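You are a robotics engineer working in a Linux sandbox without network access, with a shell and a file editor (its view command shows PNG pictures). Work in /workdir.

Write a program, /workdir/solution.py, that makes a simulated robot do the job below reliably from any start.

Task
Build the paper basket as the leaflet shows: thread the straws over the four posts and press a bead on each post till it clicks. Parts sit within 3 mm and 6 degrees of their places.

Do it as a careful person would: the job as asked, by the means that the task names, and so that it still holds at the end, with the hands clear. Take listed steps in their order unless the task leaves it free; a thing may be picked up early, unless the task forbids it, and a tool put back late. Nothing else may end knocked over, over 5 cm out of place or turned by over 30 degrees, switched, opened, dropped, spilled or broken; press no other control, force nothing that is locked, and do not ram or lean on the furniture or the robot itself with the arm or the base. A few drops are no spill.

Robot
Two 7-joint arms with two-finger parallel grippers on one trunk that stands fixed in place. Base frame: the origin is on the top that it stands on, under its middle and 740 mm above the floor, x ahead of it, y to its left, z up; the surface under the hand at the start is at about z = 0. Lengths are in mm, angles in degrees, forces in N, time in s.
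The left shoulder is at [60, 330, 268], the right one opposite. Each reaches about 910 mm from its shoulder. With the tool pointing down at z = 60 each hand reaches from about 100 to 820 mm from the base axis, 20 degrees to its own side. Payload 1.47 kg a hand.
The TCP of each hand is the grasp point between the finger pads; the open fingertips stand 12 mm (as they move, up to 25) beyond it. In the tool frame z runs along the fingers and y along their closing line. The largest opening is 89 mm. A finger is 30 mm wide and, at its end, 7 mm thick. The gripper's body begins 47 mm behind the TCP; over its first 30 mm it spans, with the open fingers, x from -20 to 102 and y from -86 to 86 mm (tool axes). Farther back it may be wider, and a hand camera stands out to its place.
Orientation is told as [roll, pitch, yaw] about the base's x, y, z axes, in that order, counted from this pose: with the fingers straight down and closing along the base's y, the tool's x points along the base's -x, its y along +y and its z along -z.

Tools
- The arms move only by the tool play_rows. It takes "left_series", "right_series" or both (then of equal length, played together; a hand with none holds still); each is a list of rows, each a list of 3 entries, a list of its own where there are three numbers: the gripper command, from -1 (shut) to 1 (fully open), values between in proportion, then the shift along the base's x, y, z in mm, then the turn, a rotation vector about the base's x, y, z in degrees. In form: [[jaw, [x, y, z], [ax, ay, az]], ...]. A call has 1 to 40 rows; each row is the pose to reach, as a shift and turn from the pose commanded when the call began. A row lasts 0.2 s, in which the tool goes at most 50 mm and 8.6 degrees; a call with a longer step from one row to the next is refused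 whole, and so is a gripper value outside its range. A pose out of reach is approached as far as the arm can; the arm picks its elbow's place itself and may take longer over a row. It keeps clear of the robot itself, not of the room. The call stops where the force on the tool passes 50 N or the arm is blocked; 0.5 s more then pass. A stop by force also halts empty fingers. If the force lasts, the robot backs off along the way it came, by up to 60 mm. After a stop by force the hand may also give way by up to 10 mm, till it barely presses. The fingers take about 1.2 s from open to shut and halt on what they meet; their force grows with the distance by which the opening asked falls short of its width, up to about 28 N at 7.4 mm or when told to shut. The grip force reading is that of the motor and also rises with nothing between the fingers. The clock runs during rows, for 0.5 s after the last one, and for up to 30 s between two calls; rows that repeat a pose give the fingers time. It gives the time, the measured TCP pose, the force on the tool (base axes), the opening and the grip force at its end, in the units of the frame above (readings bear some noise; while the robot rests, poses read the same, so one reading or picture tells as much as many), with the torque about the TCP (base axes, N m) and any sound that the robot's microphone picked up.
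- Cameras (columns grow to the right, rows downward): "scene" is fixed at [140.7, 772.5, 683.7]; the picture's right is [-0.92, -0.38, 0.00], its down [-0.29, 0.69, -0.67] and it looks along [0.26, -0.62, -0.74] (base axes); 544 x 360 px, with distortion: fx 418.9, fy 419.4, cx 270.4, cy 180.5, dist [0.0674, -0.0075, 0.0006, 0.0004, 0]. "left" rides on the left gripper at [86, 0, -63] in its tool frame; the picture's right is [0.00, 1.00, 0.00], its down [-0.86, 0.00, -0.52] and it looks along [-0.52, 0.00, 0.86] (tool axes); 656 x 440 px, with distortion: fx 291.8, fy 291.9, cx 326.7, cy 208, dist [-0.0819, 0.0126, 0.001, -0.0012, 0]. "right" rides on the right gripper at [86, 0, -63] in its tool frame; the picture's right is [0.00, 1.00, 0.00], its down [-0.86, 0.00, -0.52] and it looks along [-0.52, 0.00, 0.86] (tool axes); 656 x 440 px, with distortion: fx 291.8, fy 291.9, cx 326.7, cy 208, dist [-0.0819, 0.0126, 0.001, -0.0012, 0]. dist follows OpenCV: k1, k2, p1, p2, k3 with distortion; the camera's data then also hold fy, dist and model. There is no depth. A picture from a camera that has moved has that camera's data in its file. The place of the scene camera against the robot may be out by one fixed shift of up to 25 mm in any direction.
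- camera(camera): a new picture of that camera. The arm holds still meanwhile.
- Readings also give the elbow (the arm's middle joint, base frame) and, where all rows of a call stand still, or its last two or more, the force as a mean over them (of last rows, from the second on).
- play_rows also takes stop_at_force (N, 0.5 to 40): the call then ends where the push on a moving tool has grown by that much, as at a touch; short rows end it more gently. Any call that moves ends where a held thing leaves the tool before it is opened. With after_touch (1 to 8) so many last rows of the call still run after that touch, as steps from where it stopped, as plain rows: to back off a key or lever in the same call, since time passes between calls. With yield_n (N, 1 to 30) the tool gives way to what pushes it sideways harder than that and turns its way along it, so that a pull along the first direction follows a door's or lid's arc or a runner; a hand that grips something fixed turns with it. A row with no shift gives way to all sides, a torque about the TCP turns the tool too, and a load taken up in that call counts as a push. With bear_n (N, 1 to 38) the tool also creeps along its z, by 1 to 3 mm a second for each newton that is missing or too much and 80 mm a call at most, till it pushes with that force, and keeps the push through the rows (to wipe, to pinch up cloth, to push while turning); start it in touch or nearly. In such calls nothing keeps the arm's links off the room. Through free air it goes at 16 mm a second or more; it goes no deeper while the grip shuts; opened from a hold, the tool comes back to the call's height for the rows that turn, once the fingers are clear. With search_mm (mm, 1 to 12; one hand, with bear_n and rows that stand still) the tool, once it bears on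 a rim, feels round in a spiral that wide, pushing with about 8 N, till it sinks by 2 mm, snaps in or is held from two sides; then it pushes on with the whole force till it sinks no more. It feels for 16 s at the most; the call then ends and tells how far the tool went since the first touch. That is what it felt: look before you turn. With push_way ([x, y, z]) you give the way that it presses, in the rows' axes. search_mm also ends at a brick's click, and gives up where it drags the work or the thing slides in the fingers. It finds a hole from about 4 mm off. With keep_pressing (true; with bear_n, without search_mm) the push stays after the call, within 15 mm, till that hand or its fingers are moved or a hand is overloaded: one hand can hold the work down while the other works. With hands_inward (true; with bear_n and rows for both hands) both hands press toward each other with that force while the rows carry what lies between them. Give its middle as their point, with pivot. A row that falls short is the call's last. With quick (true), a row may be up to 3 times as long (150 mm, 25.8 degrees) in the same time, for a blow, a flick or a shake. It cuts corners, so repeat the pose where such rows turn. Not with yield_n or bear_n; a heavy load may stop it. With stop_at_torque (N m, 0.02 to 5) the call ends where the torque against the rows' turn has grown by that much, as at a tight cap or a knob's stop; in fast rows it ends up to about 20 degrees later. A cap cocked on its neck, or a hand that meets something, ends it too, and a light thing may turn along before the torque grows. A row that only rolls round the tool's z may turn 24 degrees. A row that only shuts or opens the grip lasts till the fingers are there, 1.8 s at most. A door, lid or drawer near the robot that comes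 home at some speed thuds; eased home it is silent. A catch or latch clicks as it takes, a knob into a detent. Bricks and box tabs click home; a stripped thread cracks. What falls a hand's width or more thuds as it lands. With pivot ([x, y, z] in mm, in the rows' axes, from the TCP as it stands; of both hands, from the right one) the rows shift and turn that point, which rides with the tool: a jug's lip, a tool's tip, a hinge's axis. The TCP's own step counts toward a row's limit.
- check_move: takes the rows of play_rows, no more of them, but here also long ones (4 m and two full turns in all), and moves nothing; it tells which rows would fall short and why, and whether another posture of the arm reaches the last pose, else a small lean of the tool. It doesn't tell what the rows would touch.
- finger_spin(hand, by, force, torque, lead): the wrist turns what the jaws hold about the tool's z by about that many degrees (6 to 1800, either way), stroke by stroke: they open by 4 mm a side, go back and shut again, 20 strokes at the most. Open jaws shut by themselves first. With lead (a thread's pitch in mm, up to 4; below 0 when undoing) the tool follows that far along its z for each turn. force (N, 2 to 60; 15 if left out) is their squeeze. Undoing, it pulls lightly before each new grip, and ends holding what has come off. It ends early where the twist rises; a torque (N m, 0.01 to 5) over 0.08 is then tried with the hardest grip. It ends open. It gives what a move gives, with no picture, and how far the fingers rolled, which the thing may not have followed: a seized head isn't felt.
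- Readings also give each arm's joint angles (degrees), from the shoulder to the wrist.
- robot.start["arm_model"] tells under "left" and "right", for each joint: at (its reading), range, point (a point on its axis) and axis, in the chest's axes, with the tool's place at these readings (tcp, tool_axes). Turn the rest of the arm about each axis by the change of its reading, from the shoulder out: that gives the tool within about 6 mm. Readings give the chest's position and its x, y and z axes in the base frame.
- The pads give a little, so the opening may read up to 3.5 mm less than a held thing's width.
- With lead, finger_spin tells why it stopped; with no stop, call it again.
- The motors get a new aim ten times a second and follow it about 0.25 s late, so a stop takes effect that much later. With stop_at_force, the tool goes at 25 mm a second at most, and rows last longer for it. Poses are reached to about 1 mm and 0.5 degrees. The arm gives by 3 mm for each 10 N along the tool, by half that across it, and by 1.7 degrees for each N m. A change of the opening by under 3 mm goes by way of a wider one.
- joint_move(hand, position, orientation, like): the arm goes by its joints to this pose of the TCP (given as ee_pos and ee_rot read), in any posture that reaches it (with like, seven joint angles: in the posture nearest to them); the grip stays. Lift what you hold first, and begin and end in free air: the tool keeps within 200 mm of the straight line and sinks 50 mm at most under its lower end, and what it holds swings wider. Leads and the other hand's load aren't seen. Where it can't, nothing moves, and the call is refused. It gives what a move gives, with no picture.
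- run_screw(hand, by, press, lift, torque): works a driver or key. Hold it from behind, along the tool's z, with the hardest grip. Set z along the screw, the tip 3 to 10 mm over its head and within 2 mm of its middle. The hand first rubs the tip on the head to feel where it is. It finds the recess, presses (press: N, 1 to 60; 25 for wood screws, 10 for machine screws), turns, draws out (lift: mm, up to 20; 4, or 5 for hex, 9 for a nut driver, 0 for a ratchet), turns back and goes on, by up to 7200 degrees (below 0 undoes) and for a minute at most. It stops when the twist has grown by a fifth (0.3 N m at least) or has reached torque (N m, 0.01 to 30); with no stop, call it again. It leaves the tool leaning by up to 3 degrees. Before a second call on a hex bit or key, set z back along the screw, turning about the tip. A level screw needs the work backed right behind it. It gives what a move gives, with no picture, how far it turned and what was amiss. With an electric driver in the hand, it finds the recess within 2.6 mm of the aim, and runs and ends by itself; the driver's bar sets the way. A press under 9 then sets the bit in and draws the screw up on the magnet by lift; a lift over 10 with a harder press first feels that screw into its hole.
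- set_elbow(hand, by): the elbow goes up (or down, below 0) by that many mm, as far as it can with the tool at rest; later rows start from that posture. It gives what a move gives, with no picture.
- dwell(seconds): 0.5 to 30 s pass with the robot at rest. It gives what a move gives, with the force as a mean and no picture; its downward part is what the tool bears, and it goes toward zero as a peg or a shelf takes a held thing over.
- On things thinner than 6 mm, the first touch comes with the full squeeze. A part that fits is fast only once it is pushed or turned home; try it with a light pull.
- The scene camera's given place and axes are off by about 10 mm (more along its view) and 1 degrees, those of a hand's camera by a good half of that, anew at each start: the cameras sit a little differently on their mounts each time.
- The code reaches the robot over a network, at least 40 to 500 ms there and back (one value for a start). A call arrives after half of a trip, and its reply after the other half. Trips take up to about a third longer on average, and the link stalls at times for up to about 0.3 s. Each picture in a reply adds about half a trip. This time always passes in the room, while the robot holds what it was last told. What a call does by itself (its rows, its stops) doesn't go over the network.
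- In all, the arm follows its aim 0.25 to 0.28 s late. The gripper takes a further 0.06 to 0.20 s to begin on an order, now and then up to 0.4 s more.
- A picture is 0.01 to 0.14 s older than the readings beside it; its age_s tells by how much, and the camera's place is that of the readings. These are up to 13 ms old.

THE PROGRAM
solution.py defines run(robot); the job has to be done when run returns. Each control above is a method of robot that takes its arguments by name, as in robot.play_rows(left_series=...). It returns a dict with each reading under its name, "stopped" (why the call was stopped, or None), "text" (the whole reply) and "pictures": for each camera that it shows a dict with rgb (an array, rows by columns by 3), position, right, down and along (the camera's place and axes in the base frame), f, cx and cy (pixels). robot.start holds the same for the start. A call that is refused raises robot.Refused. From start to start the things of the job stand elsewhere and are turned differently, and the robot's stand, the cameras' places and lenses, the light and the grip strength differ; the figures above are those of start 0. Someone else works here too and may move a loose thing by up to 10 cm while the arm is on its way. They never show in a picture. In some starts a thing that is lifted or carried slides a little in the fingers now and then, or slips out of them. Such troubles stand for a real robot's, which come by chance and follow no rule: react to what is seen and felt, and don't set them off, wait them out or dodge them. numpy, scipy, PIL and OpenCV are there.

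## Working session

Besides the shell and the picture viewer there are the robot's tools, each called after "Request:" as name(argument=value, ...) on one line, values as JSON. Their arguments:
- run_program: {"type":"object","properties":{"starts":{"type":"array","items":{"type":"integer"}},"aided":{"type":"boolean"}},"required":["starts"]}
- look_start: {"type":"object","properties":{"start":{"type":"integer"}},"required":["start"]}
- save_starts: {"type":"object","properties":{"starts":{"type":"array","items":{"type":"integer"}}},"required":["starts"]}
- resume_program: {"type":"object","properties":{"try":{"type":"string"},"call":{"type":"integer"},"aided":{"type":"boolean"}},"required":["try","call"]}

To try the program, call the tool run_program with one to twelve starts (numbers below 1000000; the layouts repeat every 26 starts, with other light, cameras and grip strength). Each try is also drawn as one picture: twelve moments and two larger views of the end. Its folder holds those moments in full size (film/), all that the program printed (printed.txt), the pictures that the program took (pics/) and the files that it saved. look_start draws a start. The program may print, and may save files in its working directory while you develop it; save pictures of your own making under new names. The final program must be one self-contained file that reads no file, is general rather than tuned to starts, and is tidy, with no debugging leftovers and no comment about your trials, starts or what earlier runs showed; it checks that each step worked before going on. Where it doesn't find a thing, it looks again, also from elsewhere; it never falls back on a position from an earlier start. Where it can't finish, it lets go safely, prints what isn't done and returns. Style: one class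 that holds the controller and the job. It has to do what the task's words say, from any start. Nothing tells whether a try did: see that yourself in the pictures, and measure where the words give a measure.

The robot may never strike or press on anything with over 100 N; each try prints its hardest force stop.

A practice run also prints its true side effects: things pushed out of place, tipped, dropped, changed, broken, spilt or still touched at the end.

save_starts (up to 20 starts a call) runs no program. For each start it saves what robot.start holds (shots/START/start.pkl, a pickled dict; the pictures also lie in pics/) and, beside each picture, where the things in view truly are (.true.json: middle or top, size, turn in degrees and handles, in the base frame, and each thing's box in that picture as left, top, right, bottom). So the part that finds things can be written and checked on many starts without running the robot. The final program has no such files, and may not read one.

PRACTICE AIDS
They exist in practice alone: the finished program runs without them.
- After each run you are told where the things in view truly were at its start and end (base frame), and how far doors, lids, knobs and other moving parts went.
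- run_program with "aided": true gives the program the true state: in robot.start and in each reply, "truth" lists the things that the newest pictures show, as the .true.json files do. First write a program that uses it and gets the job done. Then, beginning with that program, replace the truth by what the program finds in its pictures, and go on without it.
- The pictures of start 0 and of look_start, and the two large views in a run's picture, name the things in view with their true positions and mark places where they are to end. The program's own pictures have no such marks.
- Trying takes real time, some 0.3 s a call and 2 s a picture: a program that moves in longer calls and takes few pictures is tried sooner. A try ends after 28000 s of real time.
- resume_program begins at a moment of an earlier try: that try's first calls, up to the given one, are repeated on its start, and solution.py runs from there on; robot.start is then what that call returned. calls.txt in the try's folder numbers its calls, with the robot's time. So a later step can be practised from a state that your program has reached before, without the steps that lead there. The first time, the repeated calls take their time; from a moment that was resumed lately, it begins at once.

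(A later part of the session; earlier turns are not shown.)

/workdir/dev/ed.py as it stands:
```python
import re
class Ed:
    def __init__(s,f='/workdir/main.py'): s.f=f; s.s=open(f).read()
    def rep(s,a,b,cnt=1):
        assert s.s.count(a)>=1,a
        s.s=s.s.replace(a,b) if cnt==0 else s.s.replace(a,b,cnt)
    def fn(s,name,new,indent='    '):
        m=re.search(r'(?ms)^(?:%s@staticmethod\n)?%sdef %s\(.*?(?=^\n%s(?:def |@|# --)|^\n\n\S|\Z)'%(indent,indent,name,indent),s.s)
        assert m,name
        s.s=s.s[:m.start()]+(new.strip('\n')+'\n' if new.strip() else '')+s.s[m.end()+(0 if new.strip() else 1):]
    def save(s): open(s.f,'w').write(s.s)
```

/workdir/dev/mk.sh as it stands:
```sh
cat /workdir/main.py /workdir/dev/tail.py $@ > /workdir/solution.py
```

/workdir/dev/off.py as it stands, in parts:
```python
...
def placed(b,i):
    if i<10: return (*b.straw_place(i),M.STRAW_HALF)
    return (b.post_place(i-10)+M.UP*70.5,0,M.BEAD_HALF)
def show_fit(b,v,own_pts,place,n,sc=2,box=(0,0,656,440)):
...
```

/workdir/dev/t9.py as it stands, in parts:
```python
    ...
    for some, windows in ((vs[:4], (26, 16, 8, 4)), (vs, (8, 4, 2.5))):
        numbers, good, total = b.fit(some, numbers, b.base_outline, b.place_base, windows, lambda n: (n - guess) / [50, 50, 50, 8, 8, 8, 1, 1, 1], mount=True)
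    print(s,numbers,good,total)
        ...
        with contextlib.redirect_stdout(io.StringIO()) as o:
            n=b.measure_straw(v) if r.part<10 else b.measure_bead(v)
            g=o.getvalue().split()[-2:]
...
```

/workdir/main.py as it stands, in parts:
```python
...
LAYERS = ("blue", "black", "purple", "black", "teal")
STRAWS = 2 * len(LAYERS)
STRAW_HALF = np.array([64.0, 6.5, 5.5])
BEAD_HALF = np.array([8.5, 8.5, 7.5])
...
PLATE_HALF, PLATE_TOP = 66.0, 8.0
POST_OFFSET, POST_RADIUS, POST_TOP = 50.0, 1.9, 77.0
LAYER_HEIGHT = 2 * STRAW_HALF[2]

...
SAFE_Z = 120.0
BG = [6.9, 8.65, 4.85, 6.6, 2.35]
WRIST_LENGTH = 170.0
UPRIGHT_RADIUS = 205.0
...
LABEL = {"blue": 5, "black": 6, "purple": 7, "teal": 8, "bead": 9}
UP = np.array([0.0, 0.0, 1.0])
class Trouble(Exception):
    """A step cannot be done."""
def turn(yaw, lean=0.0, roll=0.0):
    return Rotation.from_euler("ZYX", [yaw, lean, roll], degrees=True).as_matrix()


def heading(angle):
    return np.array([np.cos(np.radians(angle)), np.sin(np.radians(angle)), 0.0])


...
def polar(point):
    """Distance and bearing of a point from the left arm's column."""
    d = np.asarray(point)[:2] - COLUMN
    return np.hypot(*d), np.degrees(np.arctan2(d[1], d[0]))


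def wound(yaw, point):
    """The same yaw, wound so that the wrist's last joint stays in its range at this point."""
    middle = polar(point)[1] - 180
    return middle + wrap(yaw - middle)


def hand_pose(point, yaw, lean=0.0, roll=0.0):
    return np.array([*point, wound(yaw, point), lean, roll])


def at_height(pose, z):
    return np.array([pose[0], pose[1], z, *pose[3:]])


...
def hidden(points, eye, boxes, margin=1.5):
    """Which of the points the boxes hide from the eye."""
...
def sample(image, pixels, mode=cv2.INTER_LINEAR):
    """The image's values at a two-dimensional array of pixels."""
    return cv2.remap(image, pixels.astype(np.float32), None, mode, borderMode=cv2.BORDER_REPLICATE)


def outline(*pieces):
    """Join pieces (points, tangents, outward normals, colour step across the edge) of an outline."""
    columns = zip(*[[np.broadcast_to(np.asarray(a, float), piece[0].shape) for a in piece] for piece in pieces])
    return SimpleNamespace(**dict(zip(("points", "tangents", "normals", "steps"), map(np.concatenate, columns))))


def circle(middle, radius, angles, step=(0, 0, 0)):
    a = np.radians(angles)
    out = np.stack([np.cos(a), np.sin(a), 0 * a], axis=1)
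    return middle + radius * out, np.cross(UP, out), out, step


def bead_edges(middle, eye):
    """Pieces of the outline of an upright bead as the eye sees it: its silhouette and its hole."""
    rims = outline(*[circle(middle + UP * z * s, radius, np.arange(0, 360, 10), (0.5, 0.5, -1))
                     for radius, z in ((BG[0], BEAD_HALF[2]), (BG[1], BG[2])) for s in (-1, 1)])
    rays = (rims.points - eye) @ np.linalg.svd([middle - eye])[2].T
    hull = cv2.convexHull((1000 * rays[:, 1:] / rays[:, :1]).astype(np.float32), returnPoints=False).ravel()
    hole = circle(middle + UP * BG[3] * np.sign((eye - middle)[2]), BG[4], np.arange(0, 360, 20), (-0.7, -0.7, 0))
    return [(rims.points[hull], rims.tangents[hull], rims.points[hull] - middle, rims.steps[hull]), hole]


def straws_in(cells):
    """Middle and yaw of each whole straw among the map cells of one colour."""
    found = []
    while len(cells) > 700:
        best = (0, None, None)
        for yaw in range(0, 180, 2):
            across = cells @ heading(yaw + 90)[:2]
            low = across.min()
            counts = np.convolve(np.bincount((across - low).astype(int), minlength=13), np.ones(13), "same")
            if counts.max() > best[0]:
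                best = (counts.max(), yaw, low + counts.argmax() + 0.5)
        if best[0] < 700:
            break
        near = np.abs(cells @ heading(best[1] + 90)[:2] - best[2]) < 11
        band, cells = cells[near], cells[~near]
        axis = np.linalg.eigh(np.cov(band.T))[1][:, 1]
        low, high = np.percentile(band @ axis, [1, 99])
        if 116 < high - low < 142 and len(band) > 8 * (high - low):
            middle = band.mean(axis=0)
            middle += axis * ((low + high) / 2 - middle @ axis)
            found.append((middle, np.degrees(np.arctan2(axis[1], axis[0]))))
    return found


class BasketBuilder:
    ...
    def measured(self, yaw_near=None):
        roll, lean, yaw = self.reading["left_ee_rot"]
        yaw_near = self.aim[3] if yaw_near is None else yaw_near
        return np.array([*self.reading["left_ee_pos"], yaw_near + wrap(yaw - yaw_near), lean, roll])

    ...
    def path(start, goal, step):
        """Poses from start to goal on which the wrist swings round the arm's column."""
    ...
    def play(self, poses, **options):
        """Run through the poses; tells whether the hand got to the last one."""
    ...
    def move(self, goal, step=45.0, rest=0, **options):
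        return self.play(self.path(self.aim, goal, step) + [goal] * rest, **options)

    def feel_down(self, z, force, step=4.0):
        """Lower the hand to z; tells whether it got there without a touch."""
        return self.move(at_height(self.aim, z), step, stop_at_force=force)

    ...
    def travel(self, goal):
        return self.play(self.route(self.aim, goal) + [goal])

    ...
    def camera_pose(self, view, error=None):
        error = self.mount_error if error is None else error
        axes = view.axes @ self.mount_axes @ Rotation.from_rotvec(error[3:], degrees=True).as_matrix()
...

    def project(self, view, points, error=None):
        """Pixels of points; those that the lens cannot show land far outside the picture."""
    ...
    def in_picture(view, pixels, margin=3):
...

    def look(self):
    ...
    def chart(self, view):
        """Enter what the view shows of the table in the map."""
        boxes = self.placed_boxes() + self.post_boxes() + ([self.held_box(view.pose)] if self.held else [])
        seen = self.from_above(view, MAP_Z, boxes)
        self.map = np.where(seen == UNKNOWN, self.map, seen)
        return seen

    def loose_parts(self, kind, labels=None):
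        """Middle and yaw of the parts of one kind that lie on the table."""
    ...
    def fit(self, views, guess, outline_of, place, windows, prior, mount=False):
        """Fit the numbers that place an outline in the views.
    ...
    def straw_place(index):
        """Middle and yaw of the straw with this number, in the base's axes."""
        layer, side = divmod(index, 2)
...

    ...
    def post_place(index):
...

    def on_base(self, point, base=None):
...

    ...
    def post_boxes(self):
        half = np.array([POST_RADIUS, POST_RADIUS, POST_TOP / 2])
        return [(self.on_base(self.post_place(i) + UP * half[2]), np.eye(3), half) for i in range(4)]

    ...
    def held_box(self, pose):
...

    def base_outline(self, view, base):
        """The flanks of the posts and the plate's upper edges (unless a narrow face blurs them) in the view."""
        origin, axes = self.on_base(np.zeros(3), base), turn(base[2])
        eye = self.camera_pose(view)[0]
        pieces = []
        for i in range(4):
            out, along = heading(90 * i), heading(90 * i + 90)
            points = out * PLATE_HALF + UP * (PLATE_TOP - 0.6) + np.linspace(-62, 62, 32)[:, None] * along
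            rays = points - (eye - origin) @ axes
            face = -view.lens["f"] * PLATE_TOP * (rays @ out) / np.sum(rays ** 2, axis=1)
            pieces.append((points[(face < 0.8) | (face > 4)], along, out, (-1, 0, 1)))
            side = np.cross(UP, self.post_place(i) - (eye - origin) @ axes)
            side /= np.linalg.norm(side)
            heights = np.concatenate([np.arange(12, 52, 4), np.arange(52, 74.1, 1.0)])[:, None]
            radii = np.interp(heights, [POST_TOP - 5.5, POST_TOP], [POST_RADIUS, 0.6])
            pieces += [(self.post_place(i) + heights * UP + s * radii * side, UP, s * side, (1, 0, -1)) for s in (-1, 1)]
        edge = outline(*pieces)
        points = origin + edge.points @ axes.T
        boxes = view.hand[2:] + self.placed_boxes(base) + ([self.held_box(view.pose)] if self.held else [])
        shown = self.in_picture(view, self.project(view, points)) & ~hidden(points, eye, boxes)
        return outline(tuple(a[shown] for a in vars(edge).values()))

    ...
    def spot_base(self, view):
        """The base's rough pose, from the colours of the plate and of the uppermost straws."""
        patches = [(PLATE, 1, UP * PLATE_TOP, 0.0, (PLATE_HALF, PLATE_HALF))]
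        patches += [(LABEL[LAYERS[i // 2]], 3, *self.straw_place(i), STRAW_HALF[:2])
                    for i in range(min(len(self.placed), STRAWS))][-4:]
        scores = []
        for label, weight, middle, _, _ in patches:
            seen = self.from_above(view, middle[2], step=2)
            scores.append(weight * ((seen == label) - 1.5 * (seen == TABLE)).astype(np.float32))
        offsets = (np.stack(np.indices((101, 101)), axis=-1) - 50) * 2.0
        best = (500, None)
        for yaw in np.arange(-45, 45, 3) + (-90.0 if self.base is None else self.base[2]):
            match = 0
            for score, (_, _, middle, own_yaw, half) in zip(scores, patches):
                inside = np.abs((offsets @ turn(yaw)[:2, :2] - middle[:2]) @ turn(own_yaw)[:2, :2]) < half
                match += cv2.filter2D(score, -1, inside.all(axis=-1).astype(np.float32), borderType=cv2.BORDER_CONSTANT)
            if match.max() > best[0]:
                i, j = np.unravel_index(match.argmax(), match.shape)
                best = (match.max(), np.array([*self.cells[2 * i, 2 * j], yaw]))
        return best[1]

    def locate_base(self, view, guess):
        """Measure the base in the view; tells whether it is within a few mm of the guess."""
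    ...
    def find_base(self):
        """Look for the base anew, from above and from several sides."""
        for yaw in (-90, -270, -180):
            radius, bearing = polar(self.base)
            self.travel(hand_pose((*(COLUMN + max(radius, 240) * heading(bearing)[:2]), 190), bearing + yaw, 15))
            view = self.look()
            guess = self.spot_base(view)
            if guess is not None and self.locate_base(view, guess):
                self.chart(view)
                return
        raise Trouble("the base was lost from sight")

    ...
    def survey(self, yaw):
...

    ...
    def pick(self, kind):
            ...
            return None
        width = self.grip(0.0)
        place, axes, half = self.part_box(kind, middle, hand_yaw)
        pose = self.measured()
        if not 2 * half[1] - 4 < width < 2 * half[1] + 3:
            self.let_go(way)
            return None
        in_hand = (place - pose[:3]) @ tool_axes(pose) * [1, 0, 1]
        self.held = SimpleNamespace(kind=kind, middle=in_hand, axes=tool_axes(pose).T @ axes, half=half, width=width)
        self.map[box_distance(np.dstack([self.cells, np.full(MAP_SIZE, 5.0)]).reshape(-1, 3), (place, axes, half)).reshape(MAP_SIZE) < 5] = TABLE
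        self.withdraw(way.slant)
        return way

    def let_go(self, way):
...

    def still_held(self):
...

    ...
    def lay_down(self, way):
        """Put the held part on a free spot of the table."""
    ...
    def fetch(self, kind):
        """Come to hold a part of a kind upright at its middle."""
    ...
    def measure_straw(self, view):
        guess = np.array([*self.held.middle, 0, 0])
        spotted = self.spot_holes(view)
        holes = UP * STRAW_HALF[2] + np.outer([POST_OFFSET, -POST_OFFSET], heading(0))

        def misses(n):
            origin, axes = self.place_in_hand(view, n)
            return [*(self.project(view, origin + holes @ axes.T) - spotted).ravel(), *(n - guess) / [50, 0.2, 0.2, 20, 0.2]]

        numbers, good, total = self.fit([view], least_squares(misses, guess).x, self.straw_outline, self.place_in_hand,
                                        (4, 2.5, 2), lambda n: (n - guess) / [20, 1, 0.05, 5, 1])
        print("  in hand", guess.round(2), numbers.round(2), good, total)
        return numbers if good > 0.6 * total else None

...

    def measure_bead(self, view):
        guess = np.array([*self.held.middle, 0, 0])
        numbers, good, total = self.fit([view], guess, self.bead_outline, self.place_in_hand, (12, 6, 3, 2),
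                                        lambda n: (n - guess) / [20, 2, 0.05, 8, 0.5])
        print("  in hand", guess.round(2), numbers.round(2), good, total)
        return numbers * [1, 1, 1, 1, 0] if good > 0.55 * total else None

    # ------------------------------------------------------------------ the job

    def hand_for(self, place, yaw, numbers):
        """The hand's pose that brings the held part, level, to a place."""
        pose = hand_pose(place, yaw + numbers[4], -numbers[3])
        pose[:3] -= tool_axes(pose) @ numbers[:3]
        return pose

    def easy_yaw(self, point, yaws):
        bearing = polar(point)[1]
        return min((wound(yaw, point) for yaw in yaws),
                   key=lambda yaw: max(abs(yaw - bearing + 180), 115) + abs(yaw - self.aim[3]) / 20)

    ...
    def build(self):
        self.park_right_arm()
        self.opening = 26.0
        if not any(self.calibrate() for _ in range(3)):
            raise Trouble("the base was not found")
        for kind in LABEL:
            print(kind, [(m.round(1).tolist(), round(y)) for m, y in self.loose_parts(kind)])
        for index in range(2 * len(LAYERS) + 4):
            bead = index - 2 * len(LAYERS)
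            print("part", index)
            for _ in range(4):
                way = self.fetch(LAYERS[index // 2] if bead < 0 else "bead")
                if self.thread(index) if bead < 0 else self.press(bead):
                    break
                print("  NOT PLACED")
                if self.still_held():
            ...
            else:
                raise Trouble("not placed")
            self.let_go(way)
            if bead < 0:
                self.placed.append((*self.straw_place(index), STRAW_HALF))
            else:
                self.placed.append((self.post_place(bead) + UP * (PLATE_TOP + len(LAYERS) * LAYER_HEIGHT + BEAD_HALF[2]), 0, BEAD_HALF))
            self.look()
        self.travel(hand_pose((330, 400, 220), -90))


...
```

View /workdir/dev/a.png

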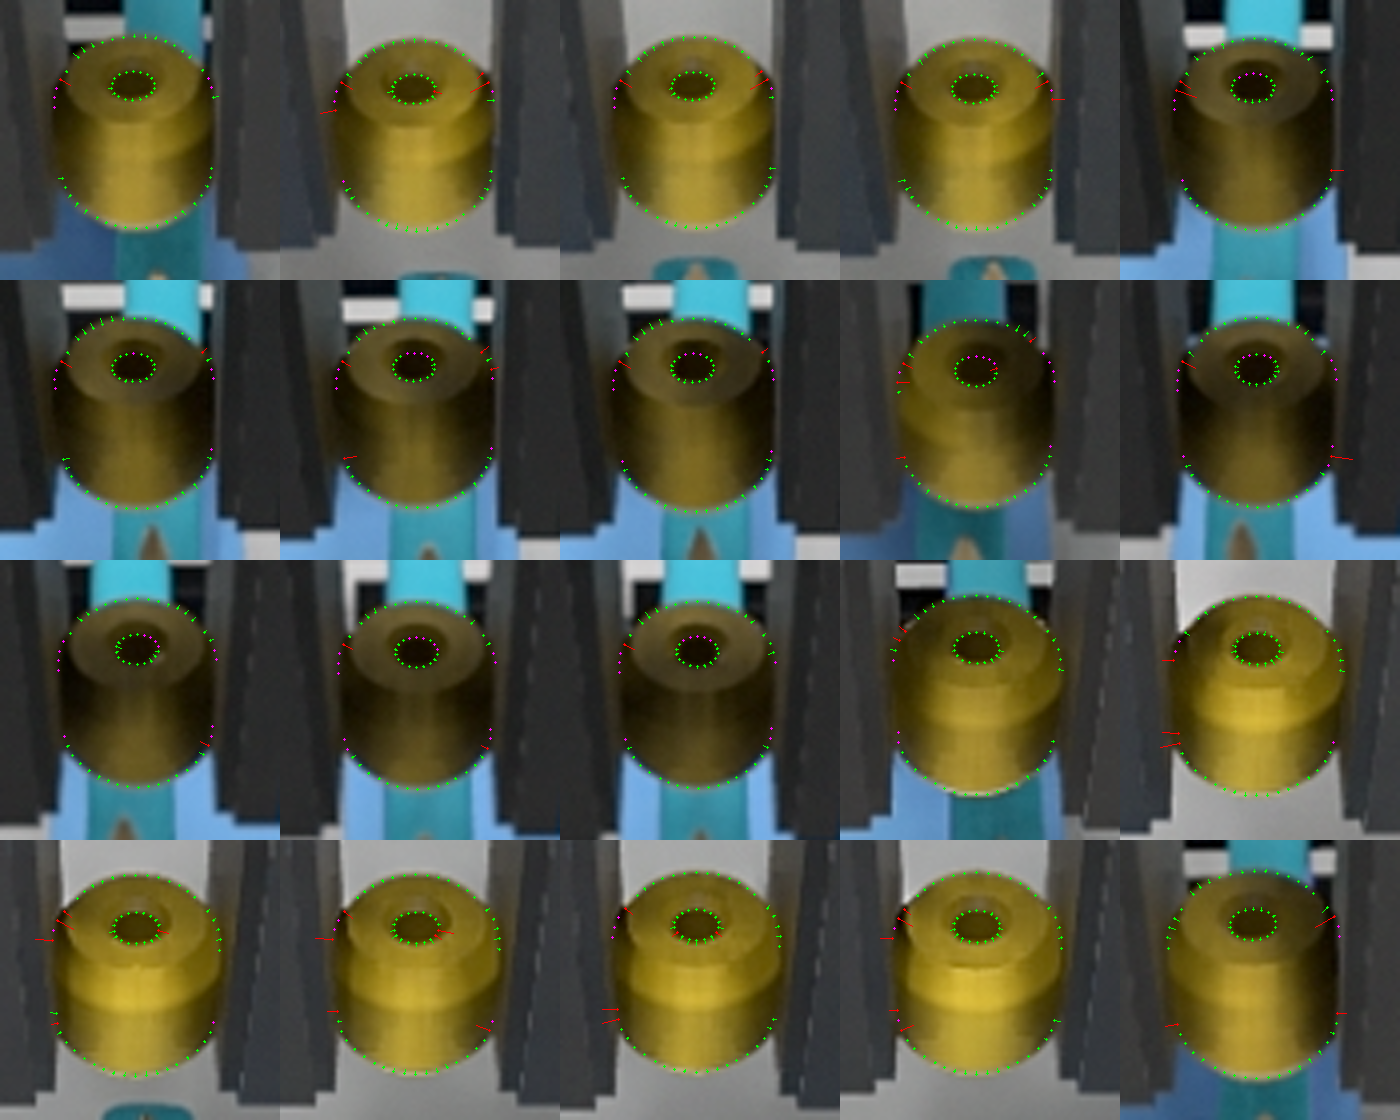

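```bash
cd /workdir/dev; python3 - <<'E'
from ed import *
e=Ed()
e.rep('BG = [6.9, 8.65, 4.85, 6.6, 2.35]\n','')
e.rep('((BG[0], BEAD_HALF[2]), (BG[1], BG[2]))','((6.65, BEAD_HALF[2]), (8.35, 5.05))')
e.rep('BG[3]','6.6'); e.rep('BG[4]','2.2')
e.rep('points = out * PLATE_HALF + UP * (PLATE_TOP - 0.6) +','points = out * (PLATE_HALF - 0.2) + UP * (PLATE_TOP - 0.6) +')
e.rep('''def straws_in(cells):''','''def leaflet_steps():
    """Kind, middle, yaw and half sizes of the parts in the base's axes, in the order of building."""
    steps = []
    for layer, kind in enumerate(LAYERS):
        yaw, z = 90.0 * (layer % 2), PLATE_TOP + (layer + 0.5) * LAYER_HEIGHT
        steps += [(kind, side * POST_OFFSET * heading(yaw + 90) + z * UP, yaw, STRAW_HALF) for side in (1, -1)]
    z = PLATE_TOP + len(LAYERS) * LAYER_HEIGHT + BEAD_HALF[2]
    steps += [("bead", post + z * UP, 0.0, BEAD_HALF) for post in POSTS]
    return [SimpleNamespace(kind=kind, middle=middle, yaw=yaw, half=half) for kind, middle, yaw, half in steps]


def straws_in(cells):''')
e.rep('STRAWS = 2 * len(LAYERS)\n','')
e.rep('LAYER_HEIGHT = 2','POSTS = POST_OFFSET * np.array([(1, 1, 0), (-1, 1, 0), (-1, -1, 0), (1, -1, 0)])\nLAYER_HEIGHT = 2')
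e.fn('straw_place',''); e.fn('post_place','')
e.rep("[(self.on_base(self.post_place(i) + UP * half[2]), np.eye(3), half) for i in range(4)]","[(self.on_base(post + UP * half[2]), np.eye(3), half) for post in POSTS]")
e.fn('placed_boxes','''
    def placed_boxes(self, base=None, steps=None):
        base = self.base if base is None else base
        return [(self.on_base(step.middle, base), turn(base[2] + step.yaw), step.half)
                for step in (self.placed if steps is None else steps)]
''')
e.fn('base_outline','''
    def shown(self, view, edge, base, steps=None):
        """The part of an outline, given in the base's axes, that the view shows."""
        points = self.on_base(np.zeros(3), base) + edge.points @ turn(base[2]).T
        boxes = view.hand[2:] + self.placed_boxes(base, steps) + ([self.held_box(view.pose)] if self.held else [])
        free = self.in_picture(view, self.project(view, points)) & ~hidden(points, self.camera_pose(view)[0], boxes)
        return tuple(a[free] for a in vars(edge).values())

    def base_outline(self, view, base):
        """The posts' flanks, the plate's upper edges (unless a narrow face blurs them) and the beads."""
        eye = (self.camera_pose(view)[0] - self.on_base(np.zeros(3), base)) @ turn(base[2])
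        heights = np.concatenate([np.arange(12, 52, 4), np.arange(52, 74.1)])[:, None]
        radii = np.interp(heights, [POST_TOP - 5.5, POST_TOP], [POST_RADIUS, 0.6])
        pieces = []
        for i, post in enumerate(POSTS):
            out, along = heading(90 * i), heading(90 * i + 90)
            points = out * (PLATE_HALF - 0.2) + UP * (PLATE_TOP - 0.6) + np.linspace(-62, 62, 32)[:, None] * along
            face = view.lens["f"] * PLATE_TOP * ((eye - points) @ out) / np.sum((eye - points) ** 2, axis=1)
            pieces.append((points[(face < 0.8) | (face > 4)], along, out, (-1, 0, 1)))
            side = np.cross(UP, post - eye) / np.linalg.norm((post - eye)[:2])
            pieces += [(post + heights * UP + s * radii * side, UP, s * side, (1, 0, -1)) for s in (-1, 1)]
        beads = [piece for step in self.placed if step.kind == "bead" for piece in bead_edges(step.middle, eye)[:1]]
        return outline(self.shown(view, outline(*pieces), base),
                       *[self.shown(view, outline(bead), base, []) for bead in beads])
''')
e.rep('''        patches += [(LABEL[LAYERS[i // 2]], 3, *self.straw_place(i), STRAW_HALF[:2])
                    for i in range(min(len(self.placed), STRAWS))][-4:]''','''        patches += [(LABEL[step.kind], 3, step.middle, step.yaw, step.half[:2])
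                    for step in self.placed if step.kind != "bead"][-4:]''')
e.rep('''        numbers, good, total = self.fit([view], least_squares(misses, guess).x, self.straw_outline, self.place_in_hand,
                                        (4, 2.5, 2), lambda n: (n - guess) / [20, 1, 0.05, 5, 1])
        print("  in hand", guess.round(2), numbers.round(2), good, total)
        return numbers if good > 0.6 * total else None''','''        numbers = least_squares(misses, guess).x
        for slide in (0.02, 0.5):
            numbers, good, total = self.fit([view], numbers, self.straw_outline, self.place_in_hand, (4, 2.5, 2),
                                            lambda n: (n - guess) / [20, 1, slide, 10, 1])
            print("  in hand", guess.round(2), numbers.round(2), good, total)
            if abs(numbers[3]) < 1 or self.held.felt:
                break
        return numbers if good > 0.5 * total else None''')
e.fn('measure_bead','''
    def measure_bead(self, view):
        guess = np.array([*self.held.middle, 0, 0])
        numbers, good, total = self.fit([view], guess, self.bead_outline, self.place_in_hand, (24, 12, 5, 2.5),
                                        lambda n: (n - guess) / [20, 2, 2, 10, 0.01])
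        print("  free", numbers.round(2), good, total)
        slide = 2 if abs(numbers[2] - guess[2]) > 2 and not self.held.felt else 0.01
        tilt = 10 if abs(numbers[3]) > 4 else 0.01
        numbers, good, total = self.fit([view], numbers, self.bead_outline, self.place_in_hand, (2.5, 2),
                                        lambda n: (n - guess) / [20, 2, slide, tilt, 0.01])
        print("  in hand", guess.round(2), numbers.round(2), good, total)
        return numbers if good > 0.5 * total else None
''')
e.rep('half=half, width=width)','half=half, width=width, felt=False)')
e.fn('easy_yaw',''); e.fn('press','')
e.fn('thread','''
    def hover(self, step):
        """The hand's pose above the basket for measuring, and its yaw against the base."""
        if step.kind == "bead":
            own_yaw = 180.0 * (step.middle[0] > 0)
            point = self.on_base(step.middle * [0, 0.6, 0])
        else:
            point = self.on_base(step.middle * 0.74)
            own_yaw = min(step.yaw, step.yaw + 180, key=lambda own: self.strain(point, self.base[2] + own))
        return hand_pose((*point[:2], SAFE_Z), self.base[2] + own_yaw), own_yaw

    def strain(self, point, yaw):
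        yaw = wound(yaw, point)
        return max(abs(yaw - polar(point)[1] + 180), 115) + abs(yaw - self.aim[3]) / 20

    def heard(self, sound):
        return any(line.startswith("heard") and sound in line for line in self.reading["text"].splitlines())

    def push_home(self, z):
        """Press a bead, ever harder, till it clicks; at about z the hand has it home."""
        for force in (3, 6, 10, 14):
            self.feel_down(z - 2.5 - 0.3 * force, force, 1.5)
            print("  pressed", force, round(self.measured()[2] - z, 1))
            if self.heard("snap"):
                return True
            if not z - 5 < self.measured()[2] < z + 8:
                break
        return False

    def mount(self, step):
        """Bring the held part down over its posts; tells whether it came to its place."""
        for nudge in (0, 0, 1.3, -1.3):
            pose, own_yaw = self.hover(step)
            self.travel(pose)
            view = self.look()
            if not self.still_held():
                return False
            numbers = self.measure_bead(view) if step.kind == "bead" else self.measure_straw(view)
            if numbers is None or abs(numbers[3]) > 12 or abs(numbers[0]) > 22:
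                return False
            if not self.locate_base(view, self.base):
                self.find_base()
                continue
            seat = self.hand_for(self.on_base(step.middle), self.base[2] + own_yaw, numbers + [nudge, 0, 0, 0, 0])
            tips = seat[2] + POST_TOP - step.middle[2] + step.half[2]
            self.play(self.path(self.aim, at_height(seat, max(SAFE_Z, tips + 4)), 20.0)
                      + [at_height(seat, z) for z in np.linspace(SAFE_Z, tips + 4, 3)[1:]])
            if not self.still_held():
                return False
            if step.kind == "bead":
                self.aim_at(seat)
                home = self.push_home(seat[2])
            else:
                if self.move(at_height(seat, tips - 14), 2.0, stop_at_force=3):
                    self.feel_down(seat[2] - 4, 5)
                home = abs(self.measured()[2] - seat[2]) < 3.5 and self.reading["stopped"] is not None
            print("  home" if home else "  blocked", (self.measured() - seat).round(1), round(self.measured()[2] - tips, 1))
            if not self.still_held():
                return False
            if home:
                return True
            lower = self.measured()[2] - tips + 0.5
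            if abs(lower) < 4:
                self.held.middle = numbers[:3] + UP * lower * (abs(lower) > 1.2)
                self.held.felt = True
        return False

    def colour_share(self, view, step):
        """How much of the top of a part's place shows the part's colour."""
        if step.kind == "bead":
            points = circle(step.middle + UP * step.half[2], 5.0, np.arange(0, 360, 20))[0]
        else:
            points = step.middle + UP * step.half[2] + np.concatenate(
                [np.linspace(-60, 60, 25)[:, None] * heading(step.yaw) + side * heading(step.yaw + 90) for side in (-2.5, 2.5)])
        points = self.shown(view, outline((points, UP, UP, UP)), self.base, [])[0]
        pixels = self.project(view, self.on_base(np.zeros(3)) + points @ turn(self.base[2]).T)
        return np.mean(sample(view.labels, pixels[None], cv2.INTER_NEAREST) == LABEL[step.kind]) if len(points) > 8 else 0.0

    def add(self, step):
        """Put one part in its place."""
        for _ in range(6):
            way = self.fetch(step.kind)
            if self.mount(step):
                self.let_go(way)
                print("  share", self.colour_share(self.look(), step))
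                self.placed.append(step)
                return
            print("  NOT PLACED")
            if self.still_held():
                self.lay_down(way)
            else:
                self.look()
                self.let_go(way)
                self.find_base()
                self.survey(-90)
        raise Trouble(f"a {step.kind} part could not be put in its place")
''')
e.rep("                self.aim_at(seat)\n","")
a=e.s.index('        for index in range(2 * len(LAYERS) + 4):'); b=e.s.index('        self.travel(hand_pose((330, 400, 220), -90))')
e.s=e.s[:a]+'''        for index, step in enumerate(leaflet_steps()):
            print("part", index)
            self.add(step)
'''+e.s[b:]
e.rep('''            view = self.look()
            parts = self.loose_parts(kind, self.chart(view))''','''            view = self.look()
            if len(self.base_outline(view, self.base).points) > 90 and not self.locate_base(view, self.base):
                self.find_base()
                return None
            parts = self.loose_parts(kind, self.chart(view))''')
e.save()
o=Ed('off.py'); o.fn('placed','def placed(b,i): return M.leaflet_steps()[i]',''); o.save()
E
python3 t9.py 2>&1 | tail -50; cd ..; sh dev/mk.sh
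```

```text
3 [ 385.41  242.29 -107.46   10.29   -4.42   -5.9    -0.13   -0.17    0.08] 1441 1563
  8 teal [-0.94  0.53 -0.29  0.34 -0.09  0.17  0.23] ['58', '63'] True ['148', '148'] spot [-1. -1.  0.] 4.5
  9 teal [ 0.2   0.45 -0.2  -0.25 -0.15 -0.26  0.84] ['60', '63'] True ['62', '62'] spot [-1. -1.  0.] 4.6
  10 bead [-0.26  0.24  0.2   0.   -0.    2.1  -0.37] ['54', '60'] True ['68', '96'] spot [ 0. -1.  0.] 4.4
  11 bead [-0.23 -0.28  0.22 -0.    0.   -1.05 -0.77] ['47', '60'] True ['90', '107'] spot [0. 1. 0.] 4.5
  11 bead [-0.82 -0.25 -0.18 -0.    0.   -1.14 -0.65] ['53', '60'] True ['89', '114'] spot [0. 1. 0.] 4.5
  11 bead [-0.45  0.43  0.5  -0.   -0.   -0.95 -0.57] ['51', '60'] True ['92', '112'] spot [0. 1. 0.] 4.8
  12 bead [-0.63  0.15 -0.51  0.   -0.    0.    0.  ] ['51', '60'] False ['73', '130'] spot [0. 2. 0.] 4.4
  12 bead [-0.92  0.34  1.3  -0.   -0.   -0.05  0.25] ['52', '60'] True ['99', '124'] spot [0. 2. 0.] 4.4
  12 bead [-0.45  0.11 -0.2   0.    0.    0.    0.  ] ['51', '60'] False ['69', '131'] spot [0. 2. 0.] 4.3
  12 bead [-0.43  0.05 -0.01  0.    0.    0.    0.  ] ['49', '60'] False ['68', '122'] spot [0. 2. 0.] 4.3
straws mean [-0.42  0.14  0.05  0.07 -0.1  -0.23  0.03] sd [0.44 0.24 0.17 0.18 0.05 0.39 0.36]
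beads mean [-0.52  0.1   0.17 -0.    0.   -0.14 -0.27] sd [0.23 0.24 0.52 0.   0.   0.97 0.35]
5 [310.87 235.94 -89.52   3.39  -0.14  -9.9   -0.14  -0.09   0.36] 1524 1580
  8 teal [-0.03 -0.08 -0.39  0.69 -0.03 -0.45  0.53] ['62', '63'] True ['99', '104'] spot [1. 0. 0.] 3.6
  9 teal [-0.4   0.14  0.5   0.24  0.    0.46  0.14] ['61', '63'] True ['78', '83'] spot [1. 1. 0.] 3.6
  10 bead [ 0.1   0.34  0.6   0.    0.    0.1  -0.23] ['46', '60'] True ['67', '84'] spot [ 0. -3.  0.] 3.9
  11 bead [ 0.25 -0.18  0.   -0.    0.   -0.25  0.57] ['47', '60'] True ['71', '103'] spot [1. 3. 0.] 3.7
  11 bead [-0.01  0.17  0.39 -0.    0.   -0.33 -0.54] ['47', '60'] True ['78', '106'] spot [0. 3. 0.] 3.7
  11 bead [-0.01  0.01 -0.1  -0.    0.   -0.55 -0.49] ['49', '60'] True ['75', '106'] spot [0. 3. 0.] 3.7
  11 bead [-0.57  0.45  0.3  -0.    0.   -0.63 -0.42] ['47', '60'] True ['73', '105'] spot [0. 3. 0.] 3.7
straws mean [-0.03 -0.11  0.1   0.27 -0.02  0.05  0.17] sd [0.28 0.26 0.33 0.19 0.06 0.26 0.34]
beads mean [-0.05  0.16  0.24 -0.    0.   -0.33 -0.22] sd [0.28 0.23 0.26 0.   0.   0.26 0.41]
11 [337.49 234.86 -70.41   2.97   2.09  -2.91  -0.47   0.12   0.32] 1749 1845
  8 teal [ 0.52  0.21 -0.2   0.01  0.23  0.29  0.06] ['59', '63'] True ['126', '128'] spot [ 1. -1.  0.] 3.6
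  9 teal [ 0.18  0.53  0.3  -0.23  0.14  0.49  1.06] ['61', '63'] True ['81', '82'] spot [ 0. -1.  0.] 3.8
  10 bead [ 0.07 -0.11 -0.1  -0.    0.   -0.07 -0.38] ['58', '60'] True ['78', '88'] spot [ 2. -1.  0.] 3.8
  11 bead [ 0.39 -0.3   0.6  -0.   -0.   -0.33 -0.58] ['52', '60'] True ['79', '84'] spot [1. 0. 0.] 3.6
  12 bead [-0.01  0.66  0.5  -0.    0.   -0.14  0.32] ['53', '60'] True ['84', '106'] spot [0. 1. 0.] 3.9
  12 bead [ 0.26  0.78  0.6  -0.   -0.   -0.2   0.97] ['50', '60'] True ['74', '80'] spot [-1. -1.  0.] 3.5
  12 bead [-0.37  0.01  0.   -0.   -0.   -0.36  0.87] ['53', '60'] True ['75', '80'] spot [-1. -1.  0.] 3.8
  12 bead [-0.6  -0.06 -0.11 -0.    0.   -0.89  0.65] ['53', '60'] True ['64', '80'] spot [-1.  1.  0.] 3.5
straws mean [ 0.28  0.17 -0.13  0.16  0.15  0.2   0.15] sd [0.38 0.23 0.34 0.2  0.06 0.24 0.43]
beads mean [-0.04  0.16  0.25 -0.   -0.   -0.33  0.31] sd [0.34 0.41 0.32 0.   0.   0.27 0.6 ]
16 [384.38 247.55 -93.66   4.58  -4.78   0.03   0.17  -0.     0.27] 1500 1532
  8 teal [ 0.76 -0.51 -0.6   0.18  0.01 -0.18 -0.42] ['63', '63'] True ['124', '125'] spot [1. 0. 0.] 3.7
  9 teal [ 0.3   0.67 -0.19 -0.02 -0.02 -0.37  0.04] ['57', '63'] True ['59', '62'] spot [-1.  0.  0.] 3.9
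  10 bead [-0.46  0.07  0.81  0.    0.    2.75 -0.56] ['52', '60'] True ['64', '104'] spot [ 1. -3.  0.] 4.2
  11 bead [ 0.44 -0.63  0.   -0.   -0.   -0.01 -0.12] ['49', '60'] True ['87', '96'] spot [0. 1. 0.] 4.3
  12 bead [-0.42 -0.37 -0.19 -0.    0.   -0.22 -0.19] ['40', '60'] True ['99', '107'] spot [-1.  1.  0.] 4.5
  12 bead [0.36 0.15 0.1  0.   0.   0.67 0.39] ['43', '60'] True ['116', '146'] spot [-1.  0.  0.] 4.5
  13 bead [ 0.23 -0.26  0.58 -0.    0.   -1.02  0.07] ['49', '60'] True ['108', '157'] spot [ 0. -2.  0.] 4.4
  13 bead [ 0.13 -0.06 -0.1  -0.   -0.   -1.12 -0.52] ['49', '60'] True ['109', '150'] spot [ 1. -1.  0.] 4.6
  13 bead [-0.84 -0.26  0.5   0.    0.   -1.37 -0.58] ['51', '60'] True ['110', '154'] spot [ 1. -1.  0.] 4.3
  13 bead [-0.09 -0.65  0.5  -0.    0.   -0.97  0.24] ['51', '60'] True ['111', '149'] spot [ 0. -1.  0.] 4.1
straws mean [ 0.23  0.17 -0.19  0.27 -0.   -0.12 -0.01] sd [0.33 0.33 0.37 0.26 0.09 0.27 0.43]
beads mean [-0.08 -0.25  0.28 -0.    0.   -0.16 -0.16] sd [0.42 0.28 0.34 0.   0.   1.27 0.35]
```

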